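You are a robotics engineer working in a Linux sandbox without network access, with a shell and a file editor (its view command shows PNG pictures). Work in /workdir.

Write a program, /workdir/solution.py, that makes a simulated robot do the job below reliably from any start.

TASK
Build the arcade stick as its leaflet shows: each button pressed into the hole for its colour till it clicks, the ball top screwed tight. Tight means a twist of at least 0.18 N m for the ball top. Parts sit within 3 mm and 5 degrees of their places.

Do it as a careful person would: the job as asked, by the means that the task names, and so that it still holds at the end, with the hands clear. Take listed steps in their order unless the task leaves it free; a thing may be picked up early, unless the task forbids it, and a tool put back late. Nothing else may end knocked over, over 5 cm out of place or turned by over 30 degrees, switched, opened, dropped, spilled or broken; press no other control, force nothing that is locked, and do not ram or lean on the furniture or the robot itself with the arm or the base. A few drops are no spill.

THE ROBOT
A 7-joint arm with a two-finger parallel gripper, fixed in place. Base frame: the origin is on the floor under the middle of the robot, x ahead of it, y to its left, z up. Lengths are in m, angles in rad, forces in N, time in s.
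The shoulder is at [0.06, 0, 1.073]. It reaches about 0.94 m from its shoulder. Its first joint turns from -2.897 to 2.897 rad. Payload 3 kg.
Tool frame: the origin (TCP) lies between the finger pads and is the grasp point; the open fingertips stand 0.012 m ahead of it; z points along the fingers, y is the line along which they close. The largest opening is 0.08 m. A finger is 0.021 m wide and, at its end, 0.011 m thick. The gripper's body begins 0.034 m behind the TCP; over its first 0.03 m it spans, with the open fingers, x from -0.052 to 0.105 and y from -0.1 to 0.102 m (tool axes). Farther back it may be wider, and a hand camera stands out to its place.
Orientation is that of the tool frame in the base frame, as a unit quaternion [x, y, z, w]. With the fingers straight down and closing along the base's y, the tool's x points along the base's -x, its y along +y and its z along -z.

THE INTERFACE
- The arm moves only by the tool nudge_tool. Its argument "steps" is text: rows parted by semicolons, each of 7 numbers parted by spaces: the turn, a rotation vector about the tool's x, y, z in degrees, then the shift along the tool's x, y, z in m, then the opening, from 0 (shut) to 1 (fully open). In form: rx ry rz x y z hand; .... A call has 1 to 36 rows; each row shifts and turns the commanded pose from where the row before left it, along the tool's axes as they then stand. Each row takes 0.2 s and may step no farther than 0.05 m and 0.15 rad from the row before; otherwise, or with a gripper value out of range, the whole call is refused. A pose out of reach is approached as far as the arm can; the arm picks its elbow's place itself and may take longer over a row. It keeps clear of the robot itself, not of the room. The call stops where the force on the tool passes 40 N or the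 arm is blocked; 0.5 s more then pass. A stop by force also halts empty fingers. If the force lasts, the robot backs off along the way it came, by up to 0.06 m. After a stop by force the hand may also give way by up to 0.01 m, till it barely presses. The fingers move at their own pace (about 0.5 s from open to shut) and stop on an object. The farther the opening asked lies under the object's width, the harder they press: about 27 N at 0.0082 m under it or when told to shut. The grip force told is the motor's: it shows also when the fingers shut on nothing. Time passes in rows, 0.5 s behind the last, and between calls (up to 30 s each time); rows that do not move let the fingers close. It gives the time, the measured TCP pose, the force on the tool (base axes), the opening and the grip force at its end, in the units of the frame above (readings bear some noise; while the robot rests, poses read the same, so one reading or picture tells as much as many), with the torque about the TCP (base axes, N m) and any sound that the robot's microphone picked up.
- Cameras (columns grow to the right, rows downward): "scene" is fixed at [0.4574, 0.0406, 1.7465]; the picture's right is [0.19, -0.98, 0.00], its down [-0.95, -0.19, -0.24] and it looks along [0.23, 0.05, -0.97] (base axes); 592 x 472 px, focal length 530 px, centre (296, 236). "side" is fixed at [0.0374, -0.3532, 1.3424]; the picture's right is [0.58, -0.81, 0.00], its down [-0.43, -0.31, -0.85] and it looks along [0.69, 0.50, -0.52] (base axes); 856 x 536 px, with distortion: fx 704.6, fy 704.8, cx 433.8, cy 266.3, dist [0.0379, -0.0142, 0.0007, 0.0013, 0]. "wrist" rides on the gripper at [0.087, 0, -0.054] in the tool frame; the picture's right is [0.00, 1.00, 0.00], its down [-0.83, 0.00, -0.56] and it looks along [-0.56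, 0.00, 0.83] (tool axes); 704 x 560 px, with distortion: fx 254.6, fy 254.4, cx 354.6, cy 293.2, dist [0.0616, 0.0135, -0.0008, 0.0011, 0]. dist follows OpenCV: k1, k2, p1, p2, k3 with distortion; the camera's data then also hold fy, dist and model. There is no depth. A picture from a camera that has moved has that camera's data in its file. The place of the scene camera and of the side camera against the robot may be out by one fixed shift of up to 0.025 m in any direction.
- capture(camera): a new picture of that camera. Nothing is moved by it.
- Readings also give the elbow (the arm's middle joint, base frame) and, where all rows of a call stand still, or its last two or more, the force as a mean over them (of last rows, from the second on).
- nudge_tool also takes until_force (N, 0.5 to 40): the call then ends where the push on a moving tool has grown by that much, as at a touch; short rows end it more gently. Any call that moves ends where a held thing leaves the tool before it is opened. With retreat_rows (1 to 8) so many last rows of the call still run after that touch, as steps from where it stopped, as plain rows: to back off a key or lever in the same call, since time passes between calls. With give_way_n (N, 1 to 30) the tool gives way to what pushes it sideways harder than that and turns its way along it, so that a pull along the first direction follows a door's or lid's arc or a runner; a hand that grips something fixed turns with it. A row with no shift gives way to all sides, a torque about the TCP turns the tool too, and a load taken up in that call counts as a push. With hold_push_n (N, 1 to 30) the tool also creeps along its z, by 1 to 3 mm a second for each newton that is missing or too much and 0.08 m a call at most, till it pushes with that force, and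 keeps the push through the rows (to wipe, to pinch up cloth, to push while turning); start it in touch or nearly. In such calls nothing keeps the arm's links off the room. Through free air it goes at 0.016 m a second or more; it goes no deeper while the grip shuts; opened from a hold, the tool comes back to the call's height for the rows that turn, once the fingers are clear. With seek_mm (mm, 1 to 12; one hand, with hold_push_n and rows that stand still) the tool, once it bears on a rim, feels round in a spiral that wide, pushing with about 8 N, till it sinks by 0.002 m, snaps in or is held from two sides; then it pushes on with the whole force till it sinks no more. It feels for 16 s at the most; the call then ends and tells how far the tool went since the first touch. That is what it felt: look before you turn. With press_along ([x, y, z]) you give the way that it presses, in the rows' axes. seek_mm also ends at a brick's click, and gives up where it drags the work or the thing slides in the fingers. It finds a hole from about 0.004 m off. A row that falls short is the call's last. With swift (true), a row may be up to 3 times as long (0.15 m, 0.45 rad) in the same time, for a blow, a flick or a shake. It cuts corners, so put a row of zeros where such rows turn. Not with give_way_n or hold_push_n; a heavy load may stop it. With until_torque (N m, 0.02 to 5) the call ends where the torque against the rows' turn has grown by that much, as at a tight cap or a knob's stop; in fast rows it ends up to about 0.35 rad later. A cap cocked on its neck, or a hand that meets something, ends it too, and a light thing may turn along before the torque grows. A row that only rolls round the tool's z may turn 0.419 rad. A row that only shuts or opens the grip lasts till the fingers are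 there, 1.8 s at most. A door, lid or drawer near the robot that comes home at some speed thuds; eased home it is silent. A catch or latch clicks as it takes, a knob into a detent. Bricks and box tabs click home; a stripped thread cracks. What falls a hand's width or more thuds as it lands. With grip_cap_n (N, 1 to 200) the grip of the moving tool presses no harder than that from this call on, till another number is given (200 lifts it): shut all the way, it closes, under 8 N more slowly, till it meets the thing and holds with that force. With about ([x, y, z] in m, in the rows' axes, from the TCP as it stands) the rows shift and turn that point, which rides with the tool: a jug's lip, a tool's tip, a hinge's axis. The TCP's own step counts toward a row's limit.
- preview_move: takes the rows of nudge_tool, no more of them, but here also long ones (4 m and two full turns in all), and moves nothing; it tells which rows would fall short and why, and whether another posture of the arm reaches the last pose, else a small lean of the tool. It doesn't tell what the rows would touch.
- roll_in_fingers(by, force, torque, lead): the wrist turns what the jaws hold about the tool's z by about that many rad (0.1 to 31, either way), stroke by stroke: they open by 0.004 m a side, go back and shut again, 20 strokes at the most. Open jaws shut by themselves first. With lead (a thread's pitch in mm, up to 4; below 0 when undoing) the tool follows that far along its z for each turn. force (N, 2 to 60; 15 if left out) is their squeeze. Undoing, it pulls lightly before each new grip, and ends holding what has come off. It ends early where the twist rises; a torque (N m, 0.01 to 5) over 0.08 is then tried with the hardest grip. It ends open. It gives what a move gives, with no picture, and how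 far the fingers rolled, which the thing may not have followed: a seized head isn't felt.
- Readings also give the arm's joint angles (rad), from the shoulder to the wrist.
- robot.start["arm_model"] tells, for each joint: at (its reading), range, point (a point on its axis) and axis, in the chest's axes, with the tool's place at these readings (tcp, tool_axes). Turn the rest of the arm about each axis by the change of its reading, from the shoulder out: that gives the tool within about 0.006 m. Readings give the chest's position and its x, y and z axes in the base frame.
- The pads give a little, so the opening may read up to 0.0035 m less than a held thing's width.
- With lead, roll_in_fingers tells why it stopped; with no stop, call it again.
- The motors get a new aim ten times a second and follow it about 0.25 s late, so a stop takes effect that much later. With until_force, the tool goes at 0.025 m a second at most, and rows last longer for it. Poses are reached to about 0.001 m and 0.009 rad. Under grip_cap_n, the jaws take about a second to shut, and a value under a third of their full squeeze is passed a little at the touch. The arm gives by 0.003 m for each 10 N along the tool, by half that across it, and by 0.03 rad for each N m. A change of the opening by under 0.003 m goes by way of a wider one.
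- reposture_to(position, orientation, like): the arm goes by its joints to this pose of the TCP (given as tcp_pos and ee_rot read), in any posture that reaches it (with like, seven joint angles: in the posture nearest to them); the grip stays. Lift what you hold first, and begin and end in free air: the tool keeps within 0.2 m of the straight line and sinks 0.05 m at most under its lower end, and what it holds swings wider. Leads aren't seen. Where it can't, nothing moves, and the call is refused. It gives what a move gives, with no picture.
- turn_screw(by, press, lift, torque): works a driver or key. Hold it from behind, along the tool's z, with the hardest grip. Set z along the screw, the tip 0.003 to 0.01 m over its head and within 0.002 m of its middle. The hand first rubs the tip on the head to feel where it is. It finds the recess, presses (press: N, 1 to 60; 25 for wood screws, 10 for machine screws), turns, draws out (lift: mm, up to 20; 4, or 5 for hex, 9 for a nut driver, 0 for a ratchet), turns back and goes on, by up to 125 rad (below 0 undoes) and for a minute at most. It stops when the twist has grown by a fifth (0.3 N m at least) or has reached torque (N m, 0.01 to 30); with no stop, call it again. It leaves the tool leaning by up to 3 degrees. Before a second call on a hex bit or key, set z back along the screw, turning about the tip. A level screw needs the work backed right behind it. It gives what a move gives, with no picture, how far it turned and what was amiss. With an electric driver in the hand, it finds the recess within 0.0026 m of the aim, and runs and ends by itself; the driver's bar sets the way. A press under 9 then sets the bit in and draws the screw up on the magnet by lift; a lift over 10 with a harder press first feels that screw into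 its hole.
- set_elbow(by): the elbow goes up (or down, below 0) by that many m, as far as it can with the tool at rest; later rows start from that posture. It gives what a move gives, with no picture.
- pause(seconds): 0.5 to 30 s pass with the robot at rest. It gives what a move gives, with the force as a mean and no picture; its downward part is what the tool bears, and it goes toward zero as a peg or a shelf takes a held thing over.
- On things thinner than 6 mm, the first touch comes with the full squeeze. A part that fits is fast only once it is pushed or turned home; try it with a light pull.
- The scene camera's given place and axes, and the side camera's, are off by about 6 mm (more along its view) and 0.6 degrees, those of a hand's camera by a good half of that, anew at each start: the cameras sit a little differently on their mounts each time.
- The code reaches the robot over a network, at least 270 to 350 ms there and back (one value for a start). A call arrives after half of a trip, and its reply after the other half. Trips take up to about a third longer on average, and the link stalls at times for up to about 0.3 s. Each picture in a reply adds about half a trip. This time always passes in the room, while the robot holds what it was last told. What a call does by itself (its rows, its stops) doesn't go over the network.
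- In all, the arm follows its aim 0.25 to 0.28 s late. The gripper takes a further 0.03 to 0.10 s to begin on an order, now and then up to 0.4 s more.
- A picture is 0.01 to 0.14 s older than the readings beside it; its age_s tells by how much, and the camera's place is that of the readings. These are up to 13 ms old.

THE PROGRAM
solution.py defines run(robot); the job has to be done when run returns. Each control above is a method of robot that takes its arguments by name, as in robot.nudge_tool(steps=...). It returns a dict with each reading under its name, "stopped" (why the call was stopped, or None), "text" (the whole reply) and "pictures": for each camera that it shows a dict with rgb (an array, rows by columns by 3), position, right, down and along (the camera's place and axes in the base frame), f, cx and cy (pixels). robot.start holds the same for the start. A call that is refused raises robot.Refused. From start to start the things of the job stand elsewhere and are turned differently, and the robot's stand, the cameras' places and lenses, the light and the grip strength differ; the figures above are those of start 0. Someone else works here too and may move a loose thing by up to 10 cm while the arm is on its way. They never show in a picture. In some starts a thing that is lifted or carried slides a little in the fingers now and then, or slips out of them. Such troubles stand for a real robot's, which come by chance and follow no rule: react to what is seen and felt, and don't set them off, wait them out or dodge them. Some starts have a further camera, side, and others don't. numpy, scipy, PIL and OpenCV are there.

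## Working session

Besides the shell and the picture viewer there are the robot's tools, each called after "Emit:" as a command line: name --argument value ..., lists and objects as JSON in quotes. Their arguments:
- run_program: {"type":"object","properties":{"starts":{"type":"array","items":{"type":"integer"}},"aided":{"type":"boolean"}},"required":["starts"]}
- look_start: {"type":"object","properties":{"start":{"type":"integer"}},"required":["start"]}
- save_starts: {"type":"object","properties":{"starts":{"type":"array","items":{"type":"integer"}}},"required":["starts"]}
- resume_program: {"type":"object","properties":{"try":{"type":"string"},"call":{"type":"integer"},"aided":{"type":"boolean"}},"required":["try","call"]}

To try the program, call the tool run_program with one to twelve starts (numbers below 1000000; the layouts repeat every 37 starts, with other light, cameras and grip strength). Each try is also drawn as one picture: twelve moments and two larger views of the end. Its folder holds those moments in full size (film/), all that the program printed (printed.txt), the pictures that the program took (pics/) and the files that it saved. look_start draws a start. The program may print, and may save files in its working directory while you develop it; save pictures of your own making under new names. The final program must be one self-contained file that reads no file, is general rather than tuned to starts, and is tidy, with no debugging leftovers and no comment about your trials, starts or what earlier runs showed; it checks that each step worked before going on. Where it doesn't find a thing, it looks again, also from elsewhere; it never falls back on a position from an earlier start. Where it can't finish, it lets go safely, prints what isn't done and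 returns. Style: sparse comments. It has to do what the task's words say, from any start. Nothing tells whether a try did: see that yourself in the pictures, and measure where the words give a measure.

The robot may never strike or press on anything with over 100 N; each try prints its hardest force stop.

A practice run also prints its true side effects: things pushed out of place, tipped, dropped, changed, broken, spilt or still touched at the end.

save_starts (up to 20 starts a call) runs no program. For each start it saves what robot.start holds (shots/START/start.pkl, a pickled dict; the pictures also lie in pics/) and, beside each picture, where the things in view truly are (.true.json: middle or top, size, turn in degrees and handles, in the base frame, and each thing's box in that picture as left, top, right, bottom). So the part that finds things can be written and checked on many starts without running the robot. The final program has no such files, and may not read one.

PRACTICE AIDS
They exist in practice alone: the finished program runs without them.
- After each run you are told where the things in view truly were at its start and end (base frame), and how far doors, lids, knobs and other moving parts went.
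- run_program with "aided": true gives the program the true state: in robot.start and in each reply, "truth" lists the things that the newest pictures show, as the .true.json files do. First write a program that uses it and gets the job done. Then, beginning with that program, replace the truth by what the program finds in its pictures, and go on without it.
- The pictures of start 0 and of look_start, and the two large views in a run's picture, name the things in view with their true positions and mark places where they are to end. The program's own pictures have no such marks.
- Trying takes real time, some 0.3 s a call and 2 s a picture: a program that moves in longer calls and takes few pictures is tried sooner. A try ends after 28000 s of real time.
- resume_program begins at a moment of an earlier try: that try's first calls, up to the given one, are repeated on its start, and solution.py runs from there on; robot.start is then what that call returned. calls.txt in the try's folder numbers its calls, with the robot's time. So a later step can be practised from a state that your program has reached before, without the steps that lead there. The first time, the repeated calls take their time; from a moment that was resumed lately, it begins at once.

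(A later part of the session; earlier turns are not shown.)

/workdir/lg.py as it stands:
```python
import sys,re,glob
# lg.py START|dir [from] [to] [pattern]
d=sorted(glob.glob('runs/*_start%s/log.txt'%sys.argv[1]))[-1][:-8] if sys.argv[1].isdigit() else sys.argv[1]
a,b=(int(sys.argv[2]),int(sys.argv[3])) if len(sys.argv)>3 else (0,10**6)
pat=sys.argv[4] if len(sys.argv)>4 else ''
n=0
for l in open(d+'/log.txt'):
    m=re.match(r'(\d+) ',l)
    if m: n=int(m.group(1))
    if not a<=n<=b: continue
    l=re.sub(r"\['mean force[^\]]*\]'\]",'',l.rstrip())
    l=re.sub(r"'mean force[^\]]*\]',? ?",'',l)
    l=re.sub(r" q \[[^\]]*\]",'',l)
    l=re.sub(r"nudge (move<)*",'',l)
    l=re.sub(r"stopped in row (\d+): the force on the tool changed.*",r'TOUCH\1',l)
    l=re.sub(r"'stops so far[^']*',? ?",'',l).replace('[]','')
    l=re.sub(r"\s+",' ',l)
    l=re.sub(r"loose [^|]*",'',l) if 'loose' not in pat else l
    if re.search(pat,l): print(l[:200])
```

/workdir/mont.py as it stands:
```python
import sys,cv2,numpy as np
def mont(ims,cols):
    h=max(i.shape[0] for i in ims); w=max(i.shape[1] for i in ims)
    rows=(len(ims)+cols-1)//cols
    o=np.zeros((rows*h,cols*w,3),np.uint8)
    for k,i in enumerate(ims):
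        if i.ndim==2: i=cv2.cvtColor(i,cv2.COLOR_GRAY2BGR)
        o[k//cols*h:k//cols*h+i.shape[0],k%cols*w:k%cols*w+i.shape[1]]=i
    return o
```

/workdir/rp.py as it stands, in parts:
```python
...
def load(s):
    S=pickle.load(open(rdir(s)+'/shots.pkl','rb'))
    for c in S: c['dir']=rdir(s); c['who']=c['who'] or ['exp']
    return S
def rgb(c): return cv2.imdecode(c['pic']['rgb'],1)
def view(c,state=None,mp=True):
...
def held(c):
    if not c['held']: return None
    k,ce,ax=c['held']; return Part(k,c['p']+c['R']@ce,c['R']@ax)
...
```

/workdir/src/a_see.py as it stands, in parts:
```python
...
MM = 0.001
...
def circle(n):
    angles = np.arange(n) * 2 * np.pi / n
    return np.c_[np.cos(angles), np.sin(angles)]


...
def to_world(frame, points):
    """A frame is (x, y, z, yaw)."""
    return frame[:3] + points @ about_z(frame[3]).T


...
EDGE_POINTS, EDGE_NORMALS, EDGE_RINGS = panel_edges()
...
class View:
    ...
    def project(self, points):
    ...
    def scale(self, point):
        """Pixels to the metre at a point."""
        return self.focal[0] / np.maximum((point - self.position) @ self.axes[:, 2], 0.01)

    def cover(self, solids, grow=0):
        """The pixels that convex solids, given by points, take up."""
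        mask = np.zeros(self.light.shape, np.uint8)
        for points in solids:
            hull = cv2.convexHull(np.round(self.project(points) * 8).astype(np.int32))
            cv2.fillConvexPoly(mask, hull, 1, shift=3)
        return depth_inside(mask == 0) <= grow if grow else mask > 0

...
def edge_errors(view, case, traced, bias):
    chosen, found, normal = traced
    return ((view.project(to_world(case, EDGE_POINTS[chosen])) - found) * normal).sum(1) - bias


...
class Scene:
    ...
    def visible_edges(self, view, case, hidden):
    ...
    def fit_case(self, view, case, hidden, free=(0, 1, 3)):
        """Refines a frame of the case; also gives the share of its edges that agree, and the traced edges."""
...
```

```bash
cd /workdir && sed -n '/^def panel_edges/,/^ON_FLANGE/p' src/a_see.py; cat > d13.py <<'E'
from rp import *
import sys
ims=[]
for a in sys.argv[1:]:
    s,idx=a.split(':'); S=load(s)
    for i in map(int,idx.split(',')):
        c=S[i]; sc,v=view(c); h=held(c); hidden=v.hand|v.cover([h.points] if h else [],4)
        case,share,tr=sc.fit_case(v,sc.case,hidden); ch=sc.visible_edges(v,case,hidden); cw=np.abs(EDGE_NORMALS[:,0])>.7
        im=rgb(c)[...,::-1].copy()
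        ok=[]
        if tr is not None:
            tol=0.8+0.5*MM*v.scale(to_world(case,EDGE_POINTS[tr[0]])); ok=tr[0][np.abs(edge_errors(v,case,tr,sc.edge_bias))<tol]
        for k in ch:
            p=v.project(to_world(case,EDGE_POINTS[k][None]))[0]
            cv2.circle(im,tuple(int(x) for x in p),3,(0,255,0) if k in ok else (0,0,255) if tr is not None and k in tr[0] else (255,0,0),-1 if cw[k] else 1)
        print(s,i,'share %.2f'%share,'cross',cw[ch].sum(),cw[ok].sum() if len(ok) else 0,'along',(~cw[ch]).sum(),(~cw[ok]).sum() if len(ok) else 0,(case-sc.case)*1000)
        ims.append(im[:440])
cv2.imwrite('v/a.png',mont(ims,2))
E
python d13.py 202:80,115 208:64,67
```

```text
def panel_edges():
    """Points on the panel's edges, their normals towards the white, and which hole or flange each is on (or -1)."""
    rings = zip([*HOLES, *HOLES], [*HOLE_RADII, *HOLE_RADII + 1.5 * MM])
    pieces = [(hole[:2] + r * circle(24), circle(24), i) for i, (hole, r) in enumerate(rings)]

    def line(a, b, normal, inset):
        length = distance(np.array(a), np.array(b))
        t = np.linspace(inset, length - inset, max(2, int(length / (7 * MM))))[:, None] / length
        pieces.append((a + t * np.subtract(b, a), np.tile(normal, (len(t), 1)), -1))

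    x, y = PANEL_HALF
    for s in (-1, 1):
        line((-x, s * y), (x, s * y), (0, -s), 16 * MM)
        line((s * x, -y), (s * x, y), (-s, 0), 16 * MM)
    for left, right, top, bottom in STRIPES:
        line((left, top), (right, top), (0, 1), 8 * MM)
        line((left, bottom), (right, bottom), (0, -1), 10 * MM)
    points, normals = (np.concatenate([np.pad(p[k], ((0, 0), (0, 1))) for p in pieces]) for k in (0, 1))
    return points, normals, np.concatenate([np.full(len(p[0]), p[2]) for p in pieces])


EDGE_POINTS, EDGE_NORMALS, EDGE_RINGS = panel_edges()
ON_FLANGE = EDGE_RINGS >= len(HOLES)
202 80 share 0.49 cross 39 19 along 156 140 [-0.   0.2  0.  -2.1]
202 115 share 0.56 cross 39 22 along 165 151 [ 0.5  0.   0.  -2. ]
208 64 share 0.55 cross 31 17 along 118 105 [-0.   0.2  0.  -0.2]
208 67 share 0.52 cross 31 16 along 118 109 [-0.3 -0.1  0.  -0.2]
```

View /workdir/v/a.png

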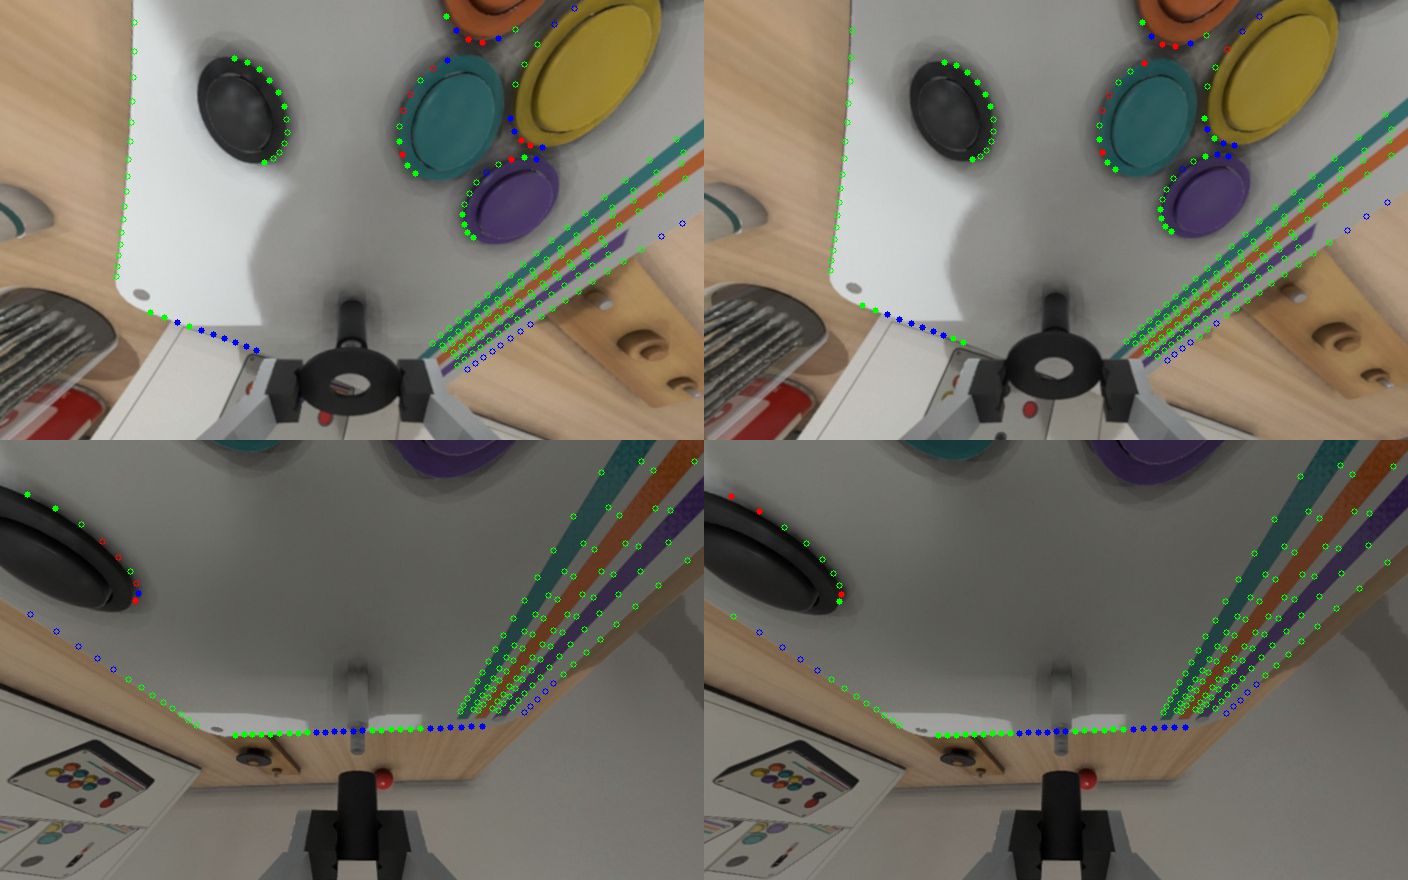

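```bash
cd /workdir && python lg.py 205 108 175 'LOOK|case|SETB|pick<|TOUCH|close_in t|pick t' | sed 's/cpu[0-9]*//' | cut -c1-150 | head -60; python lg.py 205 0 999 'case True' | cut -c1-40 | uniq | awk 'NR%4==1' | head -20; grep -h "slipped" -B3 runs/0[23]*/log.txt | grep -E "^[0-9]+ nudge" | grep "w0\.\|w[0-9]\.[0-9] " | cut -c1-110
```

```text
108 close_in t388 rows 11 [499.1 379.2 877.2] F [-0.7, -0.2, 0.1] Mz 0.0 w43.6 
109 LOOK #35 ['close_in', 'pick'] 
 case DOUBT [531.5 148.2 793.7] [-0.5 1.2] | near purple [500.5 377.8 753.1] err[-0.5 0.8 0.1] tilt0
110 feel<close_in t401 rows 36 [502.1 379.4 814.9] F [1.3, -0.2, -0.2] Mz 0.02 w43.6 
111 feel<close_in t404 rows 11 [499.8 376. 796.8] F [-0.2, -0.5, 0.1] Mz 0.01 w43.6 
112 LOOK #36 ['close_in', 'pick'] 
 case DOUBT [531.5 148.2 793.7] [-0.5 1.2] | near purple [500.5 377.8 753.1] err[-0.5 0.8 0.1] tilt0
113 feel<close_in t413 rows 25 [500.9 378.6 767.7] F [-0.6, 0.4, -0.1] Mz 0.03 w43.6 
114 pick<pick_upright<bring t414 rows 2 [500.9 378.6 767.8] F [0.2, 0.0, -0.3] Mz -0.01 w31.4 
115 pick t417 rows 6 [503. 382.2 881.6] F [-0.5, -0.7, -0.3] Mz 0.01 w31.4 
!!!! SETBACK the part slipped out of the fingers
118 LOOK #37 ['recover', 'fit'] 
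 case True [531.5 148.2 793.7] [-0.5 1.2] 
122 LOOK #38 ['view_from_above', 'look_at_case'] 
 case True [531.4 148. 793.7] [-0.6 1. ] 
124 LOOK #39 ['view_from_above', 'is_in_place'] 
 case True [531.7 148.2 793.7] [-0.3 1.2] 
126 LOOK #40 ['view_from_above', 'is_in_place'] 
 case True [531.5 147.8 793.7] [-0.5 0.8] 
128 LOOK #41 ['view_from_above', 'is_in_place'] 
 case True [531.2 147.9 793.7] [-0.8 0.9] 
129 close_in t455 rows 13 [496.5 330.4 880.9] F [-0.2, 0.5, 0.0] Mz 0.0 w44.1 
130 LOOK #42 ['close_in', 'pick'] 
 case DOUBT [531.2 147.9 793.7] [-0.8 0.9] | near purple [493.9 330.6 753.1] err[-1.1 0.6 0.1] tilt0
132 LOOK #43 ['view_from_above', 'look_at_case'] 
 case True [531.6 148.2 793.7] [-0.4 1.2] 
133 close_in t470 rows 10 [495.4 332.9 882.6] F [-0.5, -0.1, -0.2] Mz -0.03 w44.1 
134 LOOK #44 ['close_in', 'pick'] 
 case False [531.6 148.2 793.7] [-0.4 1.2] | near purple [494.5 331. 753.1] err[-0.5 1. 0.1] tilt0
135 feel<close_in t481 rows 36 [494.9 328.5 817.7] F [-0.6, 0.3, -0.5] Mz 0.02 w44.1 
136 feel<close_in t485 rows 13 [494. 331. 795.5] F [0.3, -0.7, -0.4] Mz -0.01 w44.1 
137 LOOK #45 ['close_in', 'pick'] 
 case DOUBT [531.6 148.2 793.7] [-0.4 1.2] | near purple [494.5 331. 753.1] err[-0.5 1. 0.1] tilt0
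138 feel<close_in t494 rows 23 [494.6 330.9 765. ] F [-0.6, -0.8, 0.3] Mz -0.01 w44.1 
139 pick<pick_upright<bring t495 rows 2 [494.6 330.9 765.1] F [-0.4, -0.1, -0.3] Mz 0.01 w31.3 
140 pick t497 rows 6 [495.9 329.5 883.2] F [0.0, -0.5, -0.1] Mz -0.02 w31.3 
142 LOOK #46 ['line_up', 'insert']  held purple err[-0.1 -0.1 0.7] tilt0
 case True [531.5 147.9 793.7] [-0.5 0.9] 
144 LOOK #47 ['line_up', 'insert']  held purple err[0.1 0.7 1.4] tilt0
 case True [531.5 148.1 793.7] [-0.5 1.1] 
145 feel<insert t515 rows 21 [466.5 113.2 817. ] F [-0.1, -1.5, -0.1] Mz 0.0 w30.9 ["TOUCH15
150 feel<press_home t532 rows 34 [465.1 112. 813.9] F [-0.3, 0.0, 0.9] Mz -0.04 w0.0 ['heard: snap', "TOUCH25
153 close_in t540 rows 15 [442.3 427.7 881. ] F [0.0, -0.1, 1.6] Mz -0.02 w43.6 
154 LOOK #48 ['close_in', 'pick'] 
 case DOUBT [531.5 148.1 793.7] [-0.5 1.1] | near yellow [443.1 425.5 753.1] err[-0.9 0.5 0.1] tilt0
156 LOOK #49 ['view_from_above', 'look_at_case'] 
 case True [531.4 148.2 793.7] [-0.6 1.2] 
157 close_in t554 rows 13 [442.5 429.2 878.6] F [0.0, -0.3, -0.2] Mz -0.01 w43.6 
158 LOOK #50 ['close_in', 'pick'] 
 case True [530. 147.8 793.7] [-2. 0.8] | near yellow [443.6 425.2 753.1] err[-0.4 0.2 0.1] tilt0
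159 feel<close_in t566 rows 36 [445.6 422.9 816.6] F [0.4, 0.5, -0.1] Mz 0.0 w43.6 
160 feel<close_in t569 rows 13 [443.3 425.3 795.6] F [0.6, -0.5, -0.1] Mz 0.02 w43.6 
161 LOOK #51 ['close_in', 'pick'] 
 case DOUBT [530. 147.8 793.7] [-2. 0.8] | near yellow [442.5 424.9 753.1] err[-1.5 -0.1 0.1] tilt0
162 feel<close_in t577 rows 23 [443.4 424.5 765.5] F [-0.9, 0.0, -0.6] Mz 0.04 w43.6 
163 pick<pick_upright<bring t579 rows 2 [443.4 424.5 765.6] F [-0.5, 0.0, -0.6] Mz 0.01 w31.4 
164 pick t581 rows 6 [445.5 425.4 879.6] F [0.8, 0.6, -0.2] Mz -0.01 w31.4 
166 LOOK #52 ['line_up', 'insert']  held yellow err[-1.3 -0.8 -0.5] tilt0
 case True [531.3 148. 793.7] [-0.7 1. ] 
168 LOOK #53 ['line_up', 'insert']  held yellow err[-1. 0. -0.1] tilt0
 case True [531.4 148.1 793.7] [-0.6 1.1
 case True [531.4 148. 793.7] [-0.6 1. ]
 case True [531.5 147.9 793.7] [-0.5 0.9
 case True [531.4 148. 793.7] [-0.6 1. ]
 case True [531.6 148.2 793.7] [-0.4 1.2
 case True [530. 147.8 793.7] [-2. 0.8] 
 case True [531.4 148.2 793.7] [-0.6 1.2
 case True [531.5 148.2 793.7] [-0.5 1.2
 case True [531.4 148.4 793.7] [-0.6 1.4
 case True [531.6 147.9 793.7] [-0.4 0.9
 case True [530.1 148. 793.7] [-1.9 1. ]
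 case True [532.2 144.7 793.7] [-0.8 0.7
 case True [532.4 144.8 793.7] [-0.6 0.8
 case True [532.6 144.9 793.7] [-0.4 0.9
371 nudge move<move<pick t1416 rows 7 [476.8 521.6 881.4] F [-0.1, -0.1, -0.4] Mz 0.01 w0.0 q [ 0.9  0.6 -0.  
424 nudge move<move<pick t1619 rows 7 [484.  512.  878.7] F [-0.3, 0.9, 1.0] Mz -0.01 w0.2 q [0.7 1.1 0.  0.9 
116 nudge move<move<line_up t420 rows 12 [482.1 217.5 878.7] F [1.3, -3.5, 0.9] Mz -0.01 w0.0 q [0.21 0.13 0.2
```

```bash
cd /workdir && ls && wc -l src/*.py && cat ed.py && cat build.py && ls runs | tail -12
```

```text
__pycache__
ba.py
bt.py
build.py
cal.pkl
d1.py
d10.py
d11.py
d12.py
d13.py
d2.py
d3.py
d4.py
d5.py
d6.py
d7.py
d8.py
d9.py
e1.py
ed.py
ev.py
fq.py
fr.py
fy.py
fz.py
lg.py
m1.py
m2.py
m3.py
m4.py
m5.py
m6.py
m7.py
m8.py
mont.py
ortho.py
pics
q.py
q2.py
q3.py
q4.py
rp.py
runs
shots
show.py
sm.py
solution.py
src
src_030
st.py
start0
t1.py
t2.py
t3.py
t4.py
t5.py
tr.py
v
xlib.py
  836 src/a_see.py
  177 src/b_arm.py
  712 src/c_job.py
   84 src/dbg.py
   14 src/exp.py
    1 src/oracle.py
 1824 total
class Ed:
    def __init__(s,name): s.p=f'/workdir/src/{name}.py'; s.s=open(s.p).read()
    def rep(s,a,b):
        assert s.s.count(a)==1,(a,s.s.count(a)); s.s=s.s.replace(a,b)
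    def between(s,a,b,new):
        i=s.s.index(a); j=s.s.index(b,i+1) if b else len(s.s); s.s=s.s[:i]+new+s.s[j:]
    def save(s): open(s.p,'w').write(s.s)
import sys
parts=['a_see','b_arm','c_job']+sys.argv[1:]
text=''.join(open(f'src/{p}.py').read() for p in parts)
compile(text,'solution.py','exec')
open('solution.py','w').write(text); print('built',parts,text.count('\n'),'lines')
028_start6
029_start31
030_start208
030_start229
030_start31
030_start6
031_start202
031_start205
031_start208
031_start227
031_start229
031_start236
```

```bash
cd /workdir && cat src/c_job.py
```

```text
class Failed(Exception):
    """The job cannot be finished."""


class Setback(Exception):
    """A step went wrong and is to be begun again."""


TIGHT = 0.26
CRUISE = 0.14
ROOM_GAPS, DESK_GAP = slice(4), 4  # columns of Scene.gaps
UPRIGHT_REACH = 0.54  # where the upper arm stands upright
WRIST_RADIUS = 0.056
SLOW = 2 * MM  # a row's step where something might be touched
YAWS = np.radians(np.arange(0, 360, 7.5))
PITCHES = np.radians(np.arange(-35, 55, 5))


def upright_pitch(axis):
    """The pitch at which an axis, given in the tool's frame, is most nearly upright."""
    return np.arctan2(axis[..., 0], 0.2 * axis[..., 1] ** 2 - axis[..., 2])


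class Builder:
    def __init__(self, robot):
        self.robot, self.arm, self.scene = robot, Arm(robot), Scene()
        self.held = None  # a Part in the tool's frame
        self.held_width, self.heap, self.false_starts = 0.0, None, 0

    # Looking and moving

    def carried(self):
        if self.held is None:
            return None
        return Part(self.held.kind, self.arm.position + self.arm.axes @ self.held.centre, self.arm.axes @ self.held.axis)

    def look(self):
        return self.scene.prepare(self.arm.capture())

    def observe(self):
        view = self.look()
        view.case_seen = self.scene.update(view, self.carried())
        return view

    def polar(self, bearing, radius, height, spin=0.0, pitch=0.0):
        place = at_height(self.arm.shoulder + radius * about_z(bearing)[:, 0], self.scene.desk + height)
        return poses_of(place, bearing + spin, pitch)

    def hub(self):
        return self.polar(self.arm.bearing(self.scene.case), 0.42, 0.2)

    def gaps(self, poses, gap, but=None):
        points = poses[:, None, :3] + hand_points(gap) @ tool_axes(poses).transpose(0, 2, 1)
        return self.scene.gaps(points, but)

    def routes(self, goals, by_hub):
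        """Waypoints to each goal: up, across (turning at the hub if asked) and down."""
        here, cruise = np.tile(self.arm.pose, (len(goals), 1)), self.scene.desk + CRUISE
        up, over = (at_height(poses, np.maximum(poses[:, 2], cruise)) for poses in (here, goals))
        if not by_hub:
            there = self.is_over(goals)
            up[there], over[there] = here[there], at_height(goals[there], here[0, 2])
            return np.stack([here, up, over, goals], 1)
        hub = self.hub()
        turns = [poses_of(hub[:3], poses[:, 3] - self.arm.bearing(poses) + hub[3], *poses.T[4:]) for poses in (here, goals)]
        return np.stack([here, up, *turns, over, goals], 1)

    def plan(self, goals, costs, gap, but=None, wanted=8 * MM, margin_cut=0.0):
        """The cheapest goal that the arm can get to without touching anything: its index and its route."""
        goals = self.arm.unwound(goals)
        gaps = self.gaps(goals, gap, but)
        gaps[:, ROOM_GAPS] += margin_cut
        costs = costs + (np.clip(1 - gaps / wanted, 0, 1) ** 2).sum(1)
        costs = costs + 0.08 * np.abs(goals[:, 3] - self.arm.bearing(goals) + self.arm.joints[6])
        order, least, best = [i for i in np.argsort(costs) if gaps[i].min() > 0], np.inf, None
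        while order and least > costs[order[0]] + 0.4:
            batch, order, options = order[:60], order[60:], []
            for by_hub in (False, True):
                routes = self.routes(goals[batch], by_hub)
                counts = (3, 8, 16, 8, 4) if by_hub else (3, 24, 4)
                paths = np.concatenate([np.linspace(routes[:, k], routes[:, k + 1], n + 1, axis=1)[:, 1:]
                                        for k, n in enumerate(counts)], 1)
                able, balls, bend = self.arm.foresee(paths, counts[0])
                room = np.min(self.scene.room_gaps(balls)[::3], (0, 3)) - WRIST_RADIUS
                room[:, -1] = self.scene.gaps(balls[:, -1]).min(1) + 5 * MM - WRIST_RADIUS
                able &= room.min(1) > min(8 * MM, room[:, 0].max())
                strain = 0.15 * by_hub + np.clip(1 - room[:, -1] / 0.03, 0, 1) ** 2 + 2 * np.clip(1 - bend / 0.5, 0, 1) ** 2
                options += [(costs[batch[k]] + strain[k], batch[k], routes[k], paths[k, 2:-3]) for k in np.flatnonzero(able)]
            for cost, index, route, path in sorted(options, key=lambda option: option[0]):
                if cost < least:
                    across = self.gaps(path, max(gap, self.arm.width)).min(1)
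                    if across.min() > min(across[0], across[-1], 6 * MM) - MM:
                        least, best = cost, (index, route)
        if best is None:
            raise Setback("no free way")
        return best

    def move(self, *waypoints, **options):
        """Moves through free air."""
        stopped = self.arm.move(*waypoints, **options)
        self.check_hold()
        if stopped:
            raise Setback(stopped)

    def feel(self, goal, step=SLOW, force=4.0):
        """Goes sideways, then slowly up or down to a pose, and tells whether something was touched on the way."""
        stopped = self.arm.move(at_height(goal, self.arm.position[2]), goal, step=step, until_force=force)
        self.check_hold()
        return bool(stopped)

    def check_hold(self):
        if self.held and self.arm.width < 0.5 * self.held_width:
            self.scene.lose(self.held.kind)
            self.held = None
            raise Setback("the part slipped out of the fingers")

    def travel(self, goals, costs=0.0):
        _, route = self.plan(np.atleast_2d(goals), costs, self.arm.width, wanted=30 * MM)
        self.move(*route[1:])

    def is_over(self, goals):
        change = goals - self.arm.pose
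        return (np.linalg.norm(change[..., :2], axis=-1) < 10 * MM) & (np.abs(wrap(change[..., 3:])).max(-1) < 0.04)

    def yaws(self):
        """The yaws to choose from, and a bonus for keeping the present one."""
        across = self.scene.walls[0][0]
        yaws = np.append(YAWS + np.arctan2(across[1], across[0]), self.arm.pose[3])
        bonus = np.append(np.zeros(len(YAWS)), -0.3)
        if self.held and self.held.kind == "ball":
            spin = wrap(yaws - self.arm.bearing(to_world(self.scene.case, SHAFT)) - 2.6)
            return yaws[np.abs(spin) < 0.7], bonus[np.abs(spin) < 0.7]
        return yaws, bonus

    def rise(self):
        self.arm.move(at_height(self.arm.pose, max(self.arm.position[2], self.scene.desk + CRUISE)), step=0.015)

    def regroup(self, twist=0.0):
        """Takes the hand into the open and sets the elbow anew."""
        perch = self.polar(self.arm.bearing(self.scene.case), UPRIGHT_REACH, 0.3)
        try:
            self.travel(perch)
        except Setback:
            self.rise()
            self.arm.move(self.routes(perch[None], True)[0, 2], perch)
        self.arm.set_twist(twist)

    # Surveying

    def find_case(self):
        scene, camera = self.scene, self.robot.start["pictures"]["scene"]
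        middle = self.arm.bearing(camera["position"] + camera["along"] * (scene.desk - camera["position"][2])
                                  / camera["along"][2])
        for turn in np.radians([0, -30, 30, -65, 65]):
            self.swing_to(middle + turn)
            view = self.look()
            scene.take_white(view)
            case, share, _ = scene.search_case(scene.prepare(view), view.hand, (0, 1, 2, 3))
            if share > 0.6:
                scene.case, scene.desk = case, case[2] - CASE_HEIGHT
                return
        raise Failed("the case is nowhere to be seen")

    def swing_to(self, bearing):
        """Goes round the robot to a place high over the desk."""
        arm, here = self.arm, self.arm.pose
        start = arm.bearing(here)
        ends = [start, distance(here, arm.shoulder), here[2] - self.scene.desk, here[3] - start, here[4]], [bearing, 0.36, 0.44, 0, 0]
        way = [self.polar(*place) for place in np.linspace(*ends, 7)[1:]]
        if arm.move(*way):
            arm.reposture(way[-1], arm.joints[2])
        if arm.is_twisted():
            arm.move(self.polar(bearing, UPRIGHT_REACH, 0.4))
            arm.set_twist(0.0)
            arm.move(way[-1])

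    def calibrate(self):
        """Looks at the panel with the hand turned and pitched, which shows how the camera really sits."""
        scene, views, traced = self.scene, [], []
        shots = [(0, 0, 0.30), (0, 0, 0.20), (0, 30, 0.19), (90, 0, 0.17), (170, 0, 0.17), (170, -25, 0.19), (90, 15, 0.2)]
        for spin, pitch, height in shots * 4:
            radius = max(distance(scene.case, self.arm.shoulder), 0.41)
            pose = self.polar(self.arm.bearing(scene.case), radius, height, *np.radians([spin, pitch]))
            pose[:2] -= 0.02 * tool_axes(pose)[:2, 0]
            self.arm.move(pose)
            view = self.look()
            case, share, edges = scene.search_case(view, view.hand, (0, 1, 2, 3))
            if share < 0.6:
                continue
            if distance(case, scene.case) > 0.02 or abs(wrap(case[3] - scene.case[3])) > 0.04:
                views, traced = [], []
            scene.case = case
            scene.take_white(view)
            views, traced = views[1 - len(shots):] + [view], traced[1 - len(shots):] + [edges]
            if len(views) == len(shots) and scene.calibrate(views, traced):
                return
        raise Failed("the camera could not be calibrated on the case")

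    def survey(self):
        """Maps the desk from high up, then looks it over from nearer."""
        scene, views = self.scene, []
        bearing = self.arm.bearing(scene.case)
        self.arm.move(at_height(self.arm.pose, scene.desk + 0.3))
        for turn in np.radians([-25, 0, 25]):
            self.swing_to(bearing + turn)
            views.append(self.look())
        self.arm.move(at_height(poses_of(scene.case[:3], bearing), scene.desk + 0.32))
        views.append(self.look())
        for view in views:
            scene.locate_case(view)
            scene.locate_stand(view)
            scene.gather(view)
        if not scene.map_desk(self.arm.shoulder):
            raise Failed("the desk could not be made out")
        for view in views:
            scene.update(view)
        self.heap = np.median([part.centre for part in scene.loose if part.kind in COLOURS] or [scene.case[:3]], 0)
        for _ in self.tour(0.15, 0.0, 0.33, over_case=False):
            pass

    def tour(self, spread, spin, extent, over_case=True):
        """Looks over the desk round the parts, and yields after each picture."""
        scene = self.scene
        points = scene.grid.points[::4, ::4].reshape(-1, 3)
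        reach, away = (np.linalg.norm(points[:, :2] - place[:2], axis=1) for place in (self.arm.shoulder, self.heap))
        covered = np.min([scene.grid.read(image, points) for image in (scene.to_mat, scene.to_sheet, -scene.off_desk)], 0)
        beside_case = box_distance(to_local(scene.case, points), CASE_HALF) > 0
        unseen = points[(covered > 0.015) & (reach < 0.9) & (away < extent) & (beside_case | over_case)]
        while len(unseen):
            near = np.linalg.norm(unseen[:, None] - unseen, axis=2) < spread
            best = np.argmax(near.sum(1) / (0.2 + np.linalg.norm(unseen - self.heap, axis=1)))
            target, unseen = unseen[near[best]].mean(0), unseen[~near[best]]
            view = near[best].sum() > 15 and self.view_from_above(target, spread + 0.07, spin)
            if view:
                scene.gather(view)
                scene.map_desk(self.arm.shoulder)
                yield view

    def find(self, kind):
        """The loose parts of a kind that have been seen from two sides, the nearest first."""
        tours = chain(self.tour(0.13, 0.0, 0.45), self.tour(0.12, np.pi, 0.45), self.tour(0.15, np.pi / 2, 0.8))
        tried = []
        while True:
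            parts = sorted((part for part in self.scene.loose if part.kind == kind),
                           key=lambda part: distance(part.centre, self.arm.position))
            if any(part.confirmed for part in parts):
                return [part for part in parts if part.confirmed]
            for part in parts:
                tries = sum(distance(part.centre, place) < 0.06 for place in tried)
                if tries < 3:
                    tried.append(part.centre)
                    self.view_from_above(part.centre, 0.2, (0, np.pi / 2, np.pi)[tries])
                    break
            else:
                if next(tours, None) is None:
                    raise Failed(f"no {kind} part can be found")

    def view_from_above(self, target, height, spin):
        offsets = np.r_[[[0, 0]], 0.06 * circle(6), 0.12 * circle(8)]
        choices = lattice(np.arange(len(offsets)), np.radians([-60, 0, 60, 120, 180]), np.radians([0, 30]))
        shift = offsets[choices[:, 0].astype(int)]
        goals = poses_of(np.c_[target[:2] + shift, np.full(len(shift), self.scene.desk + height)],
                         self.arm.bearing(target) + choices[:, 1], choices[:, 2])
        try:
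            self.travel(goals, 10 * np.linalg.norm(shift, axis=1) + 0.4 * np.abs(choices[:, 1] - spin)
                        + np.abs(choices[:, 2] - spin / 6))
        except Setback:
            return None
        return self.observe()

    def look_at_case(self):
        for height in (0.24, 0.36):
            view = self.view_from_above(self.scene.case[:3], height, 0.0)
            if view and view.case_seen:
                return view
        return None

    # Picking and placing

    def grasps(self, part, skew, gap, rolls):
        """Tool poses that grip a part, their costs, and the part's axis as each takes it. A lying part that is
        taken askew turns in the fingers, till they hold it by its sides or by its ends."""
        shape, (yaws, bonus) = part.shape, self.yaws()
        if part.kind == "ball":
            part = replace(part, axis=self.scene.ball_axis)
        axes = np.tile(part.axis, (len(yaws), 1))
        if not part.stands:
            squares = np.arctan2(part.axis[1], part.axis[0]) + np.array([0, np.pi])
            skews = np.array([skew, skew, -skew, -skew])
            turned = Rotation.from_rotvec(np.outer(wrap(4 * skews) / 4, UP)).apply(part.axis)
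            any_way = slice(None if part.kind == "ball" or part.axis[2] < -0.9 else 0)
            yaws, bonus = np.r_[np.tile(squares, 2) + skews, yaws[any_way]], np.r_[np.zeros(4), bonus[any_way]]
            axes = np.r_[turned, axes[any_way]]
        ends = [1, -1] if part.kind == "sleeve" and not part.stands else [1]
        which, pitch, roll, end = lattice(np.arange(len(yaws)), PITCHES, rolls, ends).T
        which = which.astype(int)
        poses, axes = poses_of(part.centre, yaws[which], pitch, roll), end[:, None] * axes[which]
        costs = bonus[which] - 0.3 * self.is_over(poses) + 3 * np.abs(roll)
        if part.stands:
            poses[:, 2] += shape.grip_height - shape.height / 2 - 0.015 * np.abs(roll)
        elif part.kind != "ball" and not skew:
            poses[:, :3] += axes * 6.5 * MM
        fingertips = np.abs(tool_axes(poses)[:, 2]) @ [10.5 * MM, gap / 2 + 11 * MM, 12 * MM]
< truncated lines 306-390 >
...rts = 0, efforts + 1
                continue
            part, axis, arm.gap, route = grasp
            goal = route[-1]
            if scene.case_in_doubt and stage and not case_checked:
                stage, case_checked = 0, self.look_at_case()
                continue
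            if not self.is_over(goal) or stage == 0:
                self.move(*route[1:-1])
                stage = 1
            elif stage == 1 or distance(arm.position, goal) > 4 * MM:
                if self.feel(raised(goal, 0.03)):
                    raise Setback("something is in the way")
                stage = 2
            elif self.feel(goal, 1.5 * MM) and arm.position[2] > goal[2] + 4 * MM:
                raise Setback("the fingers met something")
            else:
                return part, axis
            self.observe()
        raise Setback("the part does not stay in place")

    def pick(self, kind):
        """Lifts a part, and tells whether it is held upright and by its middle."""
        arm, scene = self.arm, self.scene
        if arm.is_twisted():
            self.regroup()
        part, axis = self.close_in(kind)
        if part.centre[2] < scene.floor_under(part.centre) + 3 * MM:
            self.feel(raised(arm.pose, -5 * MM), 0.4 * MM, 2.0)
        gap, part.blur = arm.gap, 4 * MM
        arm.grip(0.0)
        awkward = abs(arm.pose[5]) > 0.08 or (part.stands and distance(part.centre, arm.position) > 4 * MM)
        if part.stands and kind != "ball":
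            axis = unit(axis - (axis @ arm.axes[:, 1]) * arm.axes[:, 1])
        narrower = np.ptp(part.shape.at(0, axis) @ arm.axes[:, 1]) - 1.2 * MM - arm.width
        if kind in BUTTONS and kind in scene.may_lie and part.stands and 3 * MM < narrower < 5 * MM:
            axis = -axis  # gripped by its body, so it stands on its head
        elif abs(narrower) > 2.2 * MM:
            arm.grip(gap)
            scene.lose(kind)
            raise Setback("the fingers missed the part")
        scene.loose.remove(part)
        self.held = Part(kind, (part.centre - arm.position) @ arm.axes * [1, 0, 1], axis @ arm.axes)
        self.held_width = arm.width
        self.move(at_height(arm.pose, scene.desk + CRUISE))
        return axis[2] > 0.95 and not awkward

    def pick_upright(self, kind, straight=False):
        """Picks a part up; one that lies is first stood up, and one that needs it is taken again from straight above."""
        for _ in range(8):
            stood = self.pick(kind)
            if stood and (not straight or abs(upright_pitch(self.held.axis)) < 0.03):
                return
            self.set_down()
            if kind == "ball" and self.scene.ball_axis[2] < 1:
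                self.inspect_ball()
        raise Setback("the part cannot be stood up")

    def let_go(self, gap):
        self.held = None
        self.arm.grip(gap)

    def holding_at(self, centres, yaws, pitch):
        """Tool poses that bring the held part's centre to these places."""
        poses = poses_of(centres, yaws, pitch)
        poses[:, :3] -= tool_axes(poses) @ self.held.centre
        return poses

    def room_at(self, spots, but=None):
        """The room round places on the desk, and how awkward each is for the hand."""
        scene = self.scene
        reach = np.linalg.norm(spots[:, :2] - self.arm.shoulder[:2], axis=1)
        room = np.delete(scene.gaps(spots[:, None], but), DESK_GAP, 1)
        room = np.c_[room, -scene.grid.read(scene.off_desk, spots)]
        return room.min(1), 80 * (np.clip(0.13 - room, 0, 1) ** 2).sum(1) + 6 * np.clip(np.abs(reach - 0.48) - 0.1, 0, 1)

    def free_spots(self):
        """Some places on the desk with room all round, and their costs."""
        spots = self.scene.grid.points[::4, ::4].reshape(-1, 3)
        room, costs = self.room_at(spots)
        costs += 0.2 * np.linalg.norm(spots[:, :2] - self.arm.position[:2], axis=1) + 10 * (room < 0.03)
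        best = []
        for i in np.argsort(costs):
            if len(best) < 8 and all(distance(spots[i], spots[other]) > 0.045 for other in best):
                best.append(i)
        return spots[best], costs[best]

    def set_down(self):
        """Puts the held part on a free piece of desk, as upright as the hand allows."""
        arm, scene, part = self.arm, self.scene, self.held
        gap, wanted = self.held_width + 8 * MM, upright_pitch(part.axis)
        if part.kind != "ball" and not PITCHES[0] - 0.25 < wanted < PITCHES[-1] + 0.25:
            wanted -= np.copysign(np.pi / 2, wanted)  # lay it down, as it would only topple
        pitches = np.append(PITCHES, np.clip(wanted, PITCHES[0], PITCHES[-1]))
        for stage in range(6):
            spots, costs = self.free_spots()
            spot, yaw, pitch = lattice(np.arange(len(spots)), np.append(YAWS[::2], arm.pose[3]), pitches).T
            spot = spot.astype(int)
            goals = self.holding_at(spots[spot], yaw, pitch)
            goals[:, 2] -= ((part.points - part.centre) @ tool_axes(goals)[:, 2].T).min(0)
            costs = costs[spot] + 3 * np.abs(pitch - wanted) + 0.5 * (np.linalg.norm(goals[:, :2] - arm.position[:2], axis=1) > 0.005)
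            _, route = self.plan(goals, costs, gap)
            if stage and self.is_over(route[-1]):
                break
            self.move(*route[1:-1])
            self.observe()
        if not self.feel(raised(route[-1], 6 * MM)):
            self.feel(raised(route[-1], -2 * MM), 0.6 * MM, 2.0)
        placed = self.carried()
        placed.axis = UP if placed.axis[2] > 0.9 else placed.axis
        if part.kind == "ball":
            scene.ball_axis, scene.ball_evidence, placed.axis = placed.axis, 0.3, UP
        placed.confirmed, placed.sight = placed.stands, UP
        scene.loose.append(placed)
        self.let_go(gap)
        self.move(raised(arm.pose, 0.03), step=0.01)
        self.observe()

    def inspect_ball(self):
        """Looks at the ball from low down, on one side after another, till its hole shows clearly."""
        scene, pitches = self.scene, np.radians([-30, -25, -20, -10, 0])
        for yaw in np.arctan2(scene.ball_axis[1], scene.ball_axis[0]) + np.radians([0, 60, 120, 180, 240, 300]):
            if scene.ball_evidence > 0.4:
                break
            ball = self.find("ball")[0]
            goals = poses_of(ball.centre + 8 * MM * UP, yaw, pitches)
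            try:
                _, route = self.plan(goals, 4 * pitches, 0.08, ball)
            except Setback:
                continue
            self.arm.gap = 0.08
            self.move(*route[1:-1])
            self.observe()
            if any(part.kind == "ball" and distance(part.centre, ball.centre) < 8 * MM for part in scene.loose):
                self.feel(route[-1])
                scene.follow_ball(self.look(), ball)

    def line_up(self, local, entry, heights):
        """Brings the held part over a place of the case, its underside just over the entry height. Gives the
        pose at which the underside would be level with the panel, and the least of the heights that is free."""
        arm, scene, stage = self.arm, self.scene, 0
        for _ in range(10):
            yaws, bonus = self.yaws()
            which, height = lattice(np.arange(len(yaws)), heights).T
            which = which.astype(int)
            centres = to_world(scene.case, local) + (height[:, None] + self.held.shape.height / 2) * UP
            index, route = self.plan(self.holding_at(centres, yaws[which], upright_pitch(self.held.axis)),
                                     bonus[which] + 150 * (height - min(heights)), self.held_width + 6 * MM)
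            level = raised(route[-1], -height[index])
            if not self.is_over(level) or stage == 0:
                self.move(*route[1:-1])
                stage = 1
            elif stage == 1 or distance(arm.position, level) > 3 * MM:
                if self.feel(raised(level, entry + 9 * MM)):
                    raise Setback("something is in the way")
                stage = 2
            else:
                return level, height[index]
            if not self.observe().case_seen:
                if stage == 1:
                    self.look_at_case()
                stage = 0
        raise Setback("the case cannot be made out")

    def seek(self):
        """Feels for the way in with the held part, and pushes it lightly down."""
        self.arm.nudge([[0] * 6] * 2, hold_push_n=3, seek_mm=5, press_along=(-UP @ self.arm.axes).tolist())
        self.check_hold()

    def insert(self, local, entry, lip, heights):
        """Lowers the held part past the lip on which it could catch, and lets it go."""
        arm = self.arm
        for _ in range(3):
            level, lowest = self.line_up(local, entry, heights)
            if self.feel(raised(level, lowest), MM, 2.5):
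                self.seek()
            if arm.position[2] - level[2] < max(lip - 3 * MM, lowest + 1.5 * MM):
                self.let_go(self.held_width + 6 * MM)
                self.move(raised(arm.pose, 0.02), step=0.01)
                return
            self.move(raised(level, entry + 9 * MM), step=0.005)
        raise Setback("the part does not go in")

    def press_home(self, hole):
        """Presses a button with the shut fingers till it clicks."""
        arm, scene = self.arm, self.scene
        top = to_world(scene.case, HOLES[hole]) + (SHAPES["teal"].height - BUTTON_DEPTH + 12 * MM) * UP
        yaws, bonus = self.yaws()
        _, route = self.plan(poses_of(top + 4 * MM * UP, yaws), bonus, 0.0)
        goal, arm.gap = raised(route[-1], -4 * MM), 0.0
        self.move(*route[1:-1], raised(goal, 0.02))
        for force in (4, 10, 18, 26):
            if "snap" in arm.heard or not self.feel(raised(goal, -0.01), MM, force):
                break
            self.move(raised(arm.pose, 5 * MM))
        self.move(raised(goal, 0.02))
        if "snap" not in arm.heard:
            raise Setback("the button does not click")

    def start_thread(self):
        """Sets the ball on the shaft and turns it till a light pull shows that the thread has taken."""
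        arm = self.arm
        for _ in range(2):
            level, _ = self.line_up(SHAFT, SHAFT_HEIGHT, [SHAFT_HEIGHT - 10 * MM])
            if not self.feel(raised(level, SHAFT_HEIGHT - 9 * MM), 0.6 * MM, 2.0):
                raise Setback("the ball does not meet the shaft")
            self.seek()
            self.look()
            if arm.position[2] - level[2] < SHAFT_HEIGHT - 2.5 * MM:
                turns = np.linspace(0, -3.0, 16)[1:]
                arm.follow(self.holding_at(self.carried().centre, arm.pose[3] + turns, arm.pose[4]), hold_push_n=4)
                self.check_hold()
                top = arm.position[2]
                if self.feel(raised(arm.pose, 5 * MM), 0.5 * MM, 3.0):
                    self.move(at_height(arm.pose, top))
                    return True
            self.move(raised(arm.pose, 0.015), step=0.005)
        return False

    def tighten(self):
        """Screws the ball down till the twist reaches TIGHT."""
        arm = self.arm
        if not self.held:
            yaws, bonus = self.yaws()
            centre = to_world(self.scene.case, STEPS[-1][1]) + 5 * MM * UP
            _, route = self.plan(poses_of(centre, yaws), bonus, 0.05)
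            arm.gap = 0.05
            self.move(*route[1:-1])
            if self.feel(route[-1]):
                raise Setback("the fingers met something")
        self.held = None
        for _ in range(4):
            stopped = arm.read(self.robot.roll_in_fingers(by=20, force=20, torque=TIGHT, lead=1.0))
            if stopped:
                break
        arm.grip(0.05)
        self.move(raised(arm.pose, 0.06), step=0.01)
        if "torque asked for" not in (stopped or ""):
            raise Setback(stopped or "the ball does not get tight")

    def bring(self, step):
        kind = STEPS[step][0]
        self.pick_upright(kind, straight=kind == "ball")
        self.arm.heard = ""
        if kind in BUTTONS:
            self.insert(HOLES[step], 0.0, 0.0, np.array([-11, -9, -7, -5, -3.5]) * MM)
        elif kind == "sleeve":
            self.insert(SHAFT, SHAFT_HEIGHT, 25 * MM, np.array([4]) * MM)
        elif kind == "washer":
            self.insert(SHAFT, SHAFT_HEIGHT, 28 * MM, np.array([8, 10, 12, 15, 18]) * MM)
        elif not self.start_thread():
            self.set_down()
            self.false_starts += 1
            self.scene.ball_evidence = 0.25 / self.false_starts  # a wrong guess, too, turns the hole into view
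            self.inspect_ball()
            raise Setback("the thread does not take")

    def is_in_place(self, step):
        """Looks for a step's part on the case, if need be from several sides."""
        for spin in (0.0, np.pi / 2, np.pi):
            view = self.view_from_above(to_world(self.scene.case, STEPS[step][1]), 0.19, spin)
            if view and view.case_seen and self.scene.shows_in_place(view, step):
                return True
        return False

    def fit(self, step):
        """Does one step of the leaflet. After a setback the part may be on the case already."""
        kind = STEPS[step][0]
        for attempt in range(8):
            try:
                if attempt:
                    self.recover()
                if not (attempt and self.is_in_place(step)):
                    self.bring(step)
                if kind in BUTTONS:
                    return self.press_home(step)
                if kind == "ball":
                    self.tighten()
                if self.is_in_place(step):
                    return None
                raise Setback("the part is not seen in its place")
            except Setback as setback:
                reason = setback
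        raise Failed(reason)

    def recover(self):
        self.rise()
        self.check_hold()
        self.observe()
        self.regroup()
        self.look_at_case()
        if self.held:
            self.set_down()

    def build(self):
        self.find_case()
        self.calibrate()
        self.survey()
        while self.scene.done < len(STEPS):
            self.fit(self.scene.done)
            self.scene.done += 1

    def withdraw(self):
        """Puts down what the hand holds and takes the hand clear."""
        self.rise()
        if self.held:
            try:
                self.set_down()
            except Setback:
                self.arm.move(at_height(self.arm.pose, self.scene.desk), step=MM, until_force=3)
                self.let_go(self.held_width + 8 * MM)
            self.rise()


def run(robot):
    builder = Builder(robot)
    try:
        builder.build()
        print("The arcade stick is built.")
    except (Failed, Setback, robot.Refused) as trouble:
        print(f"Stopped: {trouble}.")
        print("Not done:", ", ".join(kind + " button" * (kind in BUTTONS) for kind, _ in STEPS[builder.scene.done:]))
        builder.withdraw()
```

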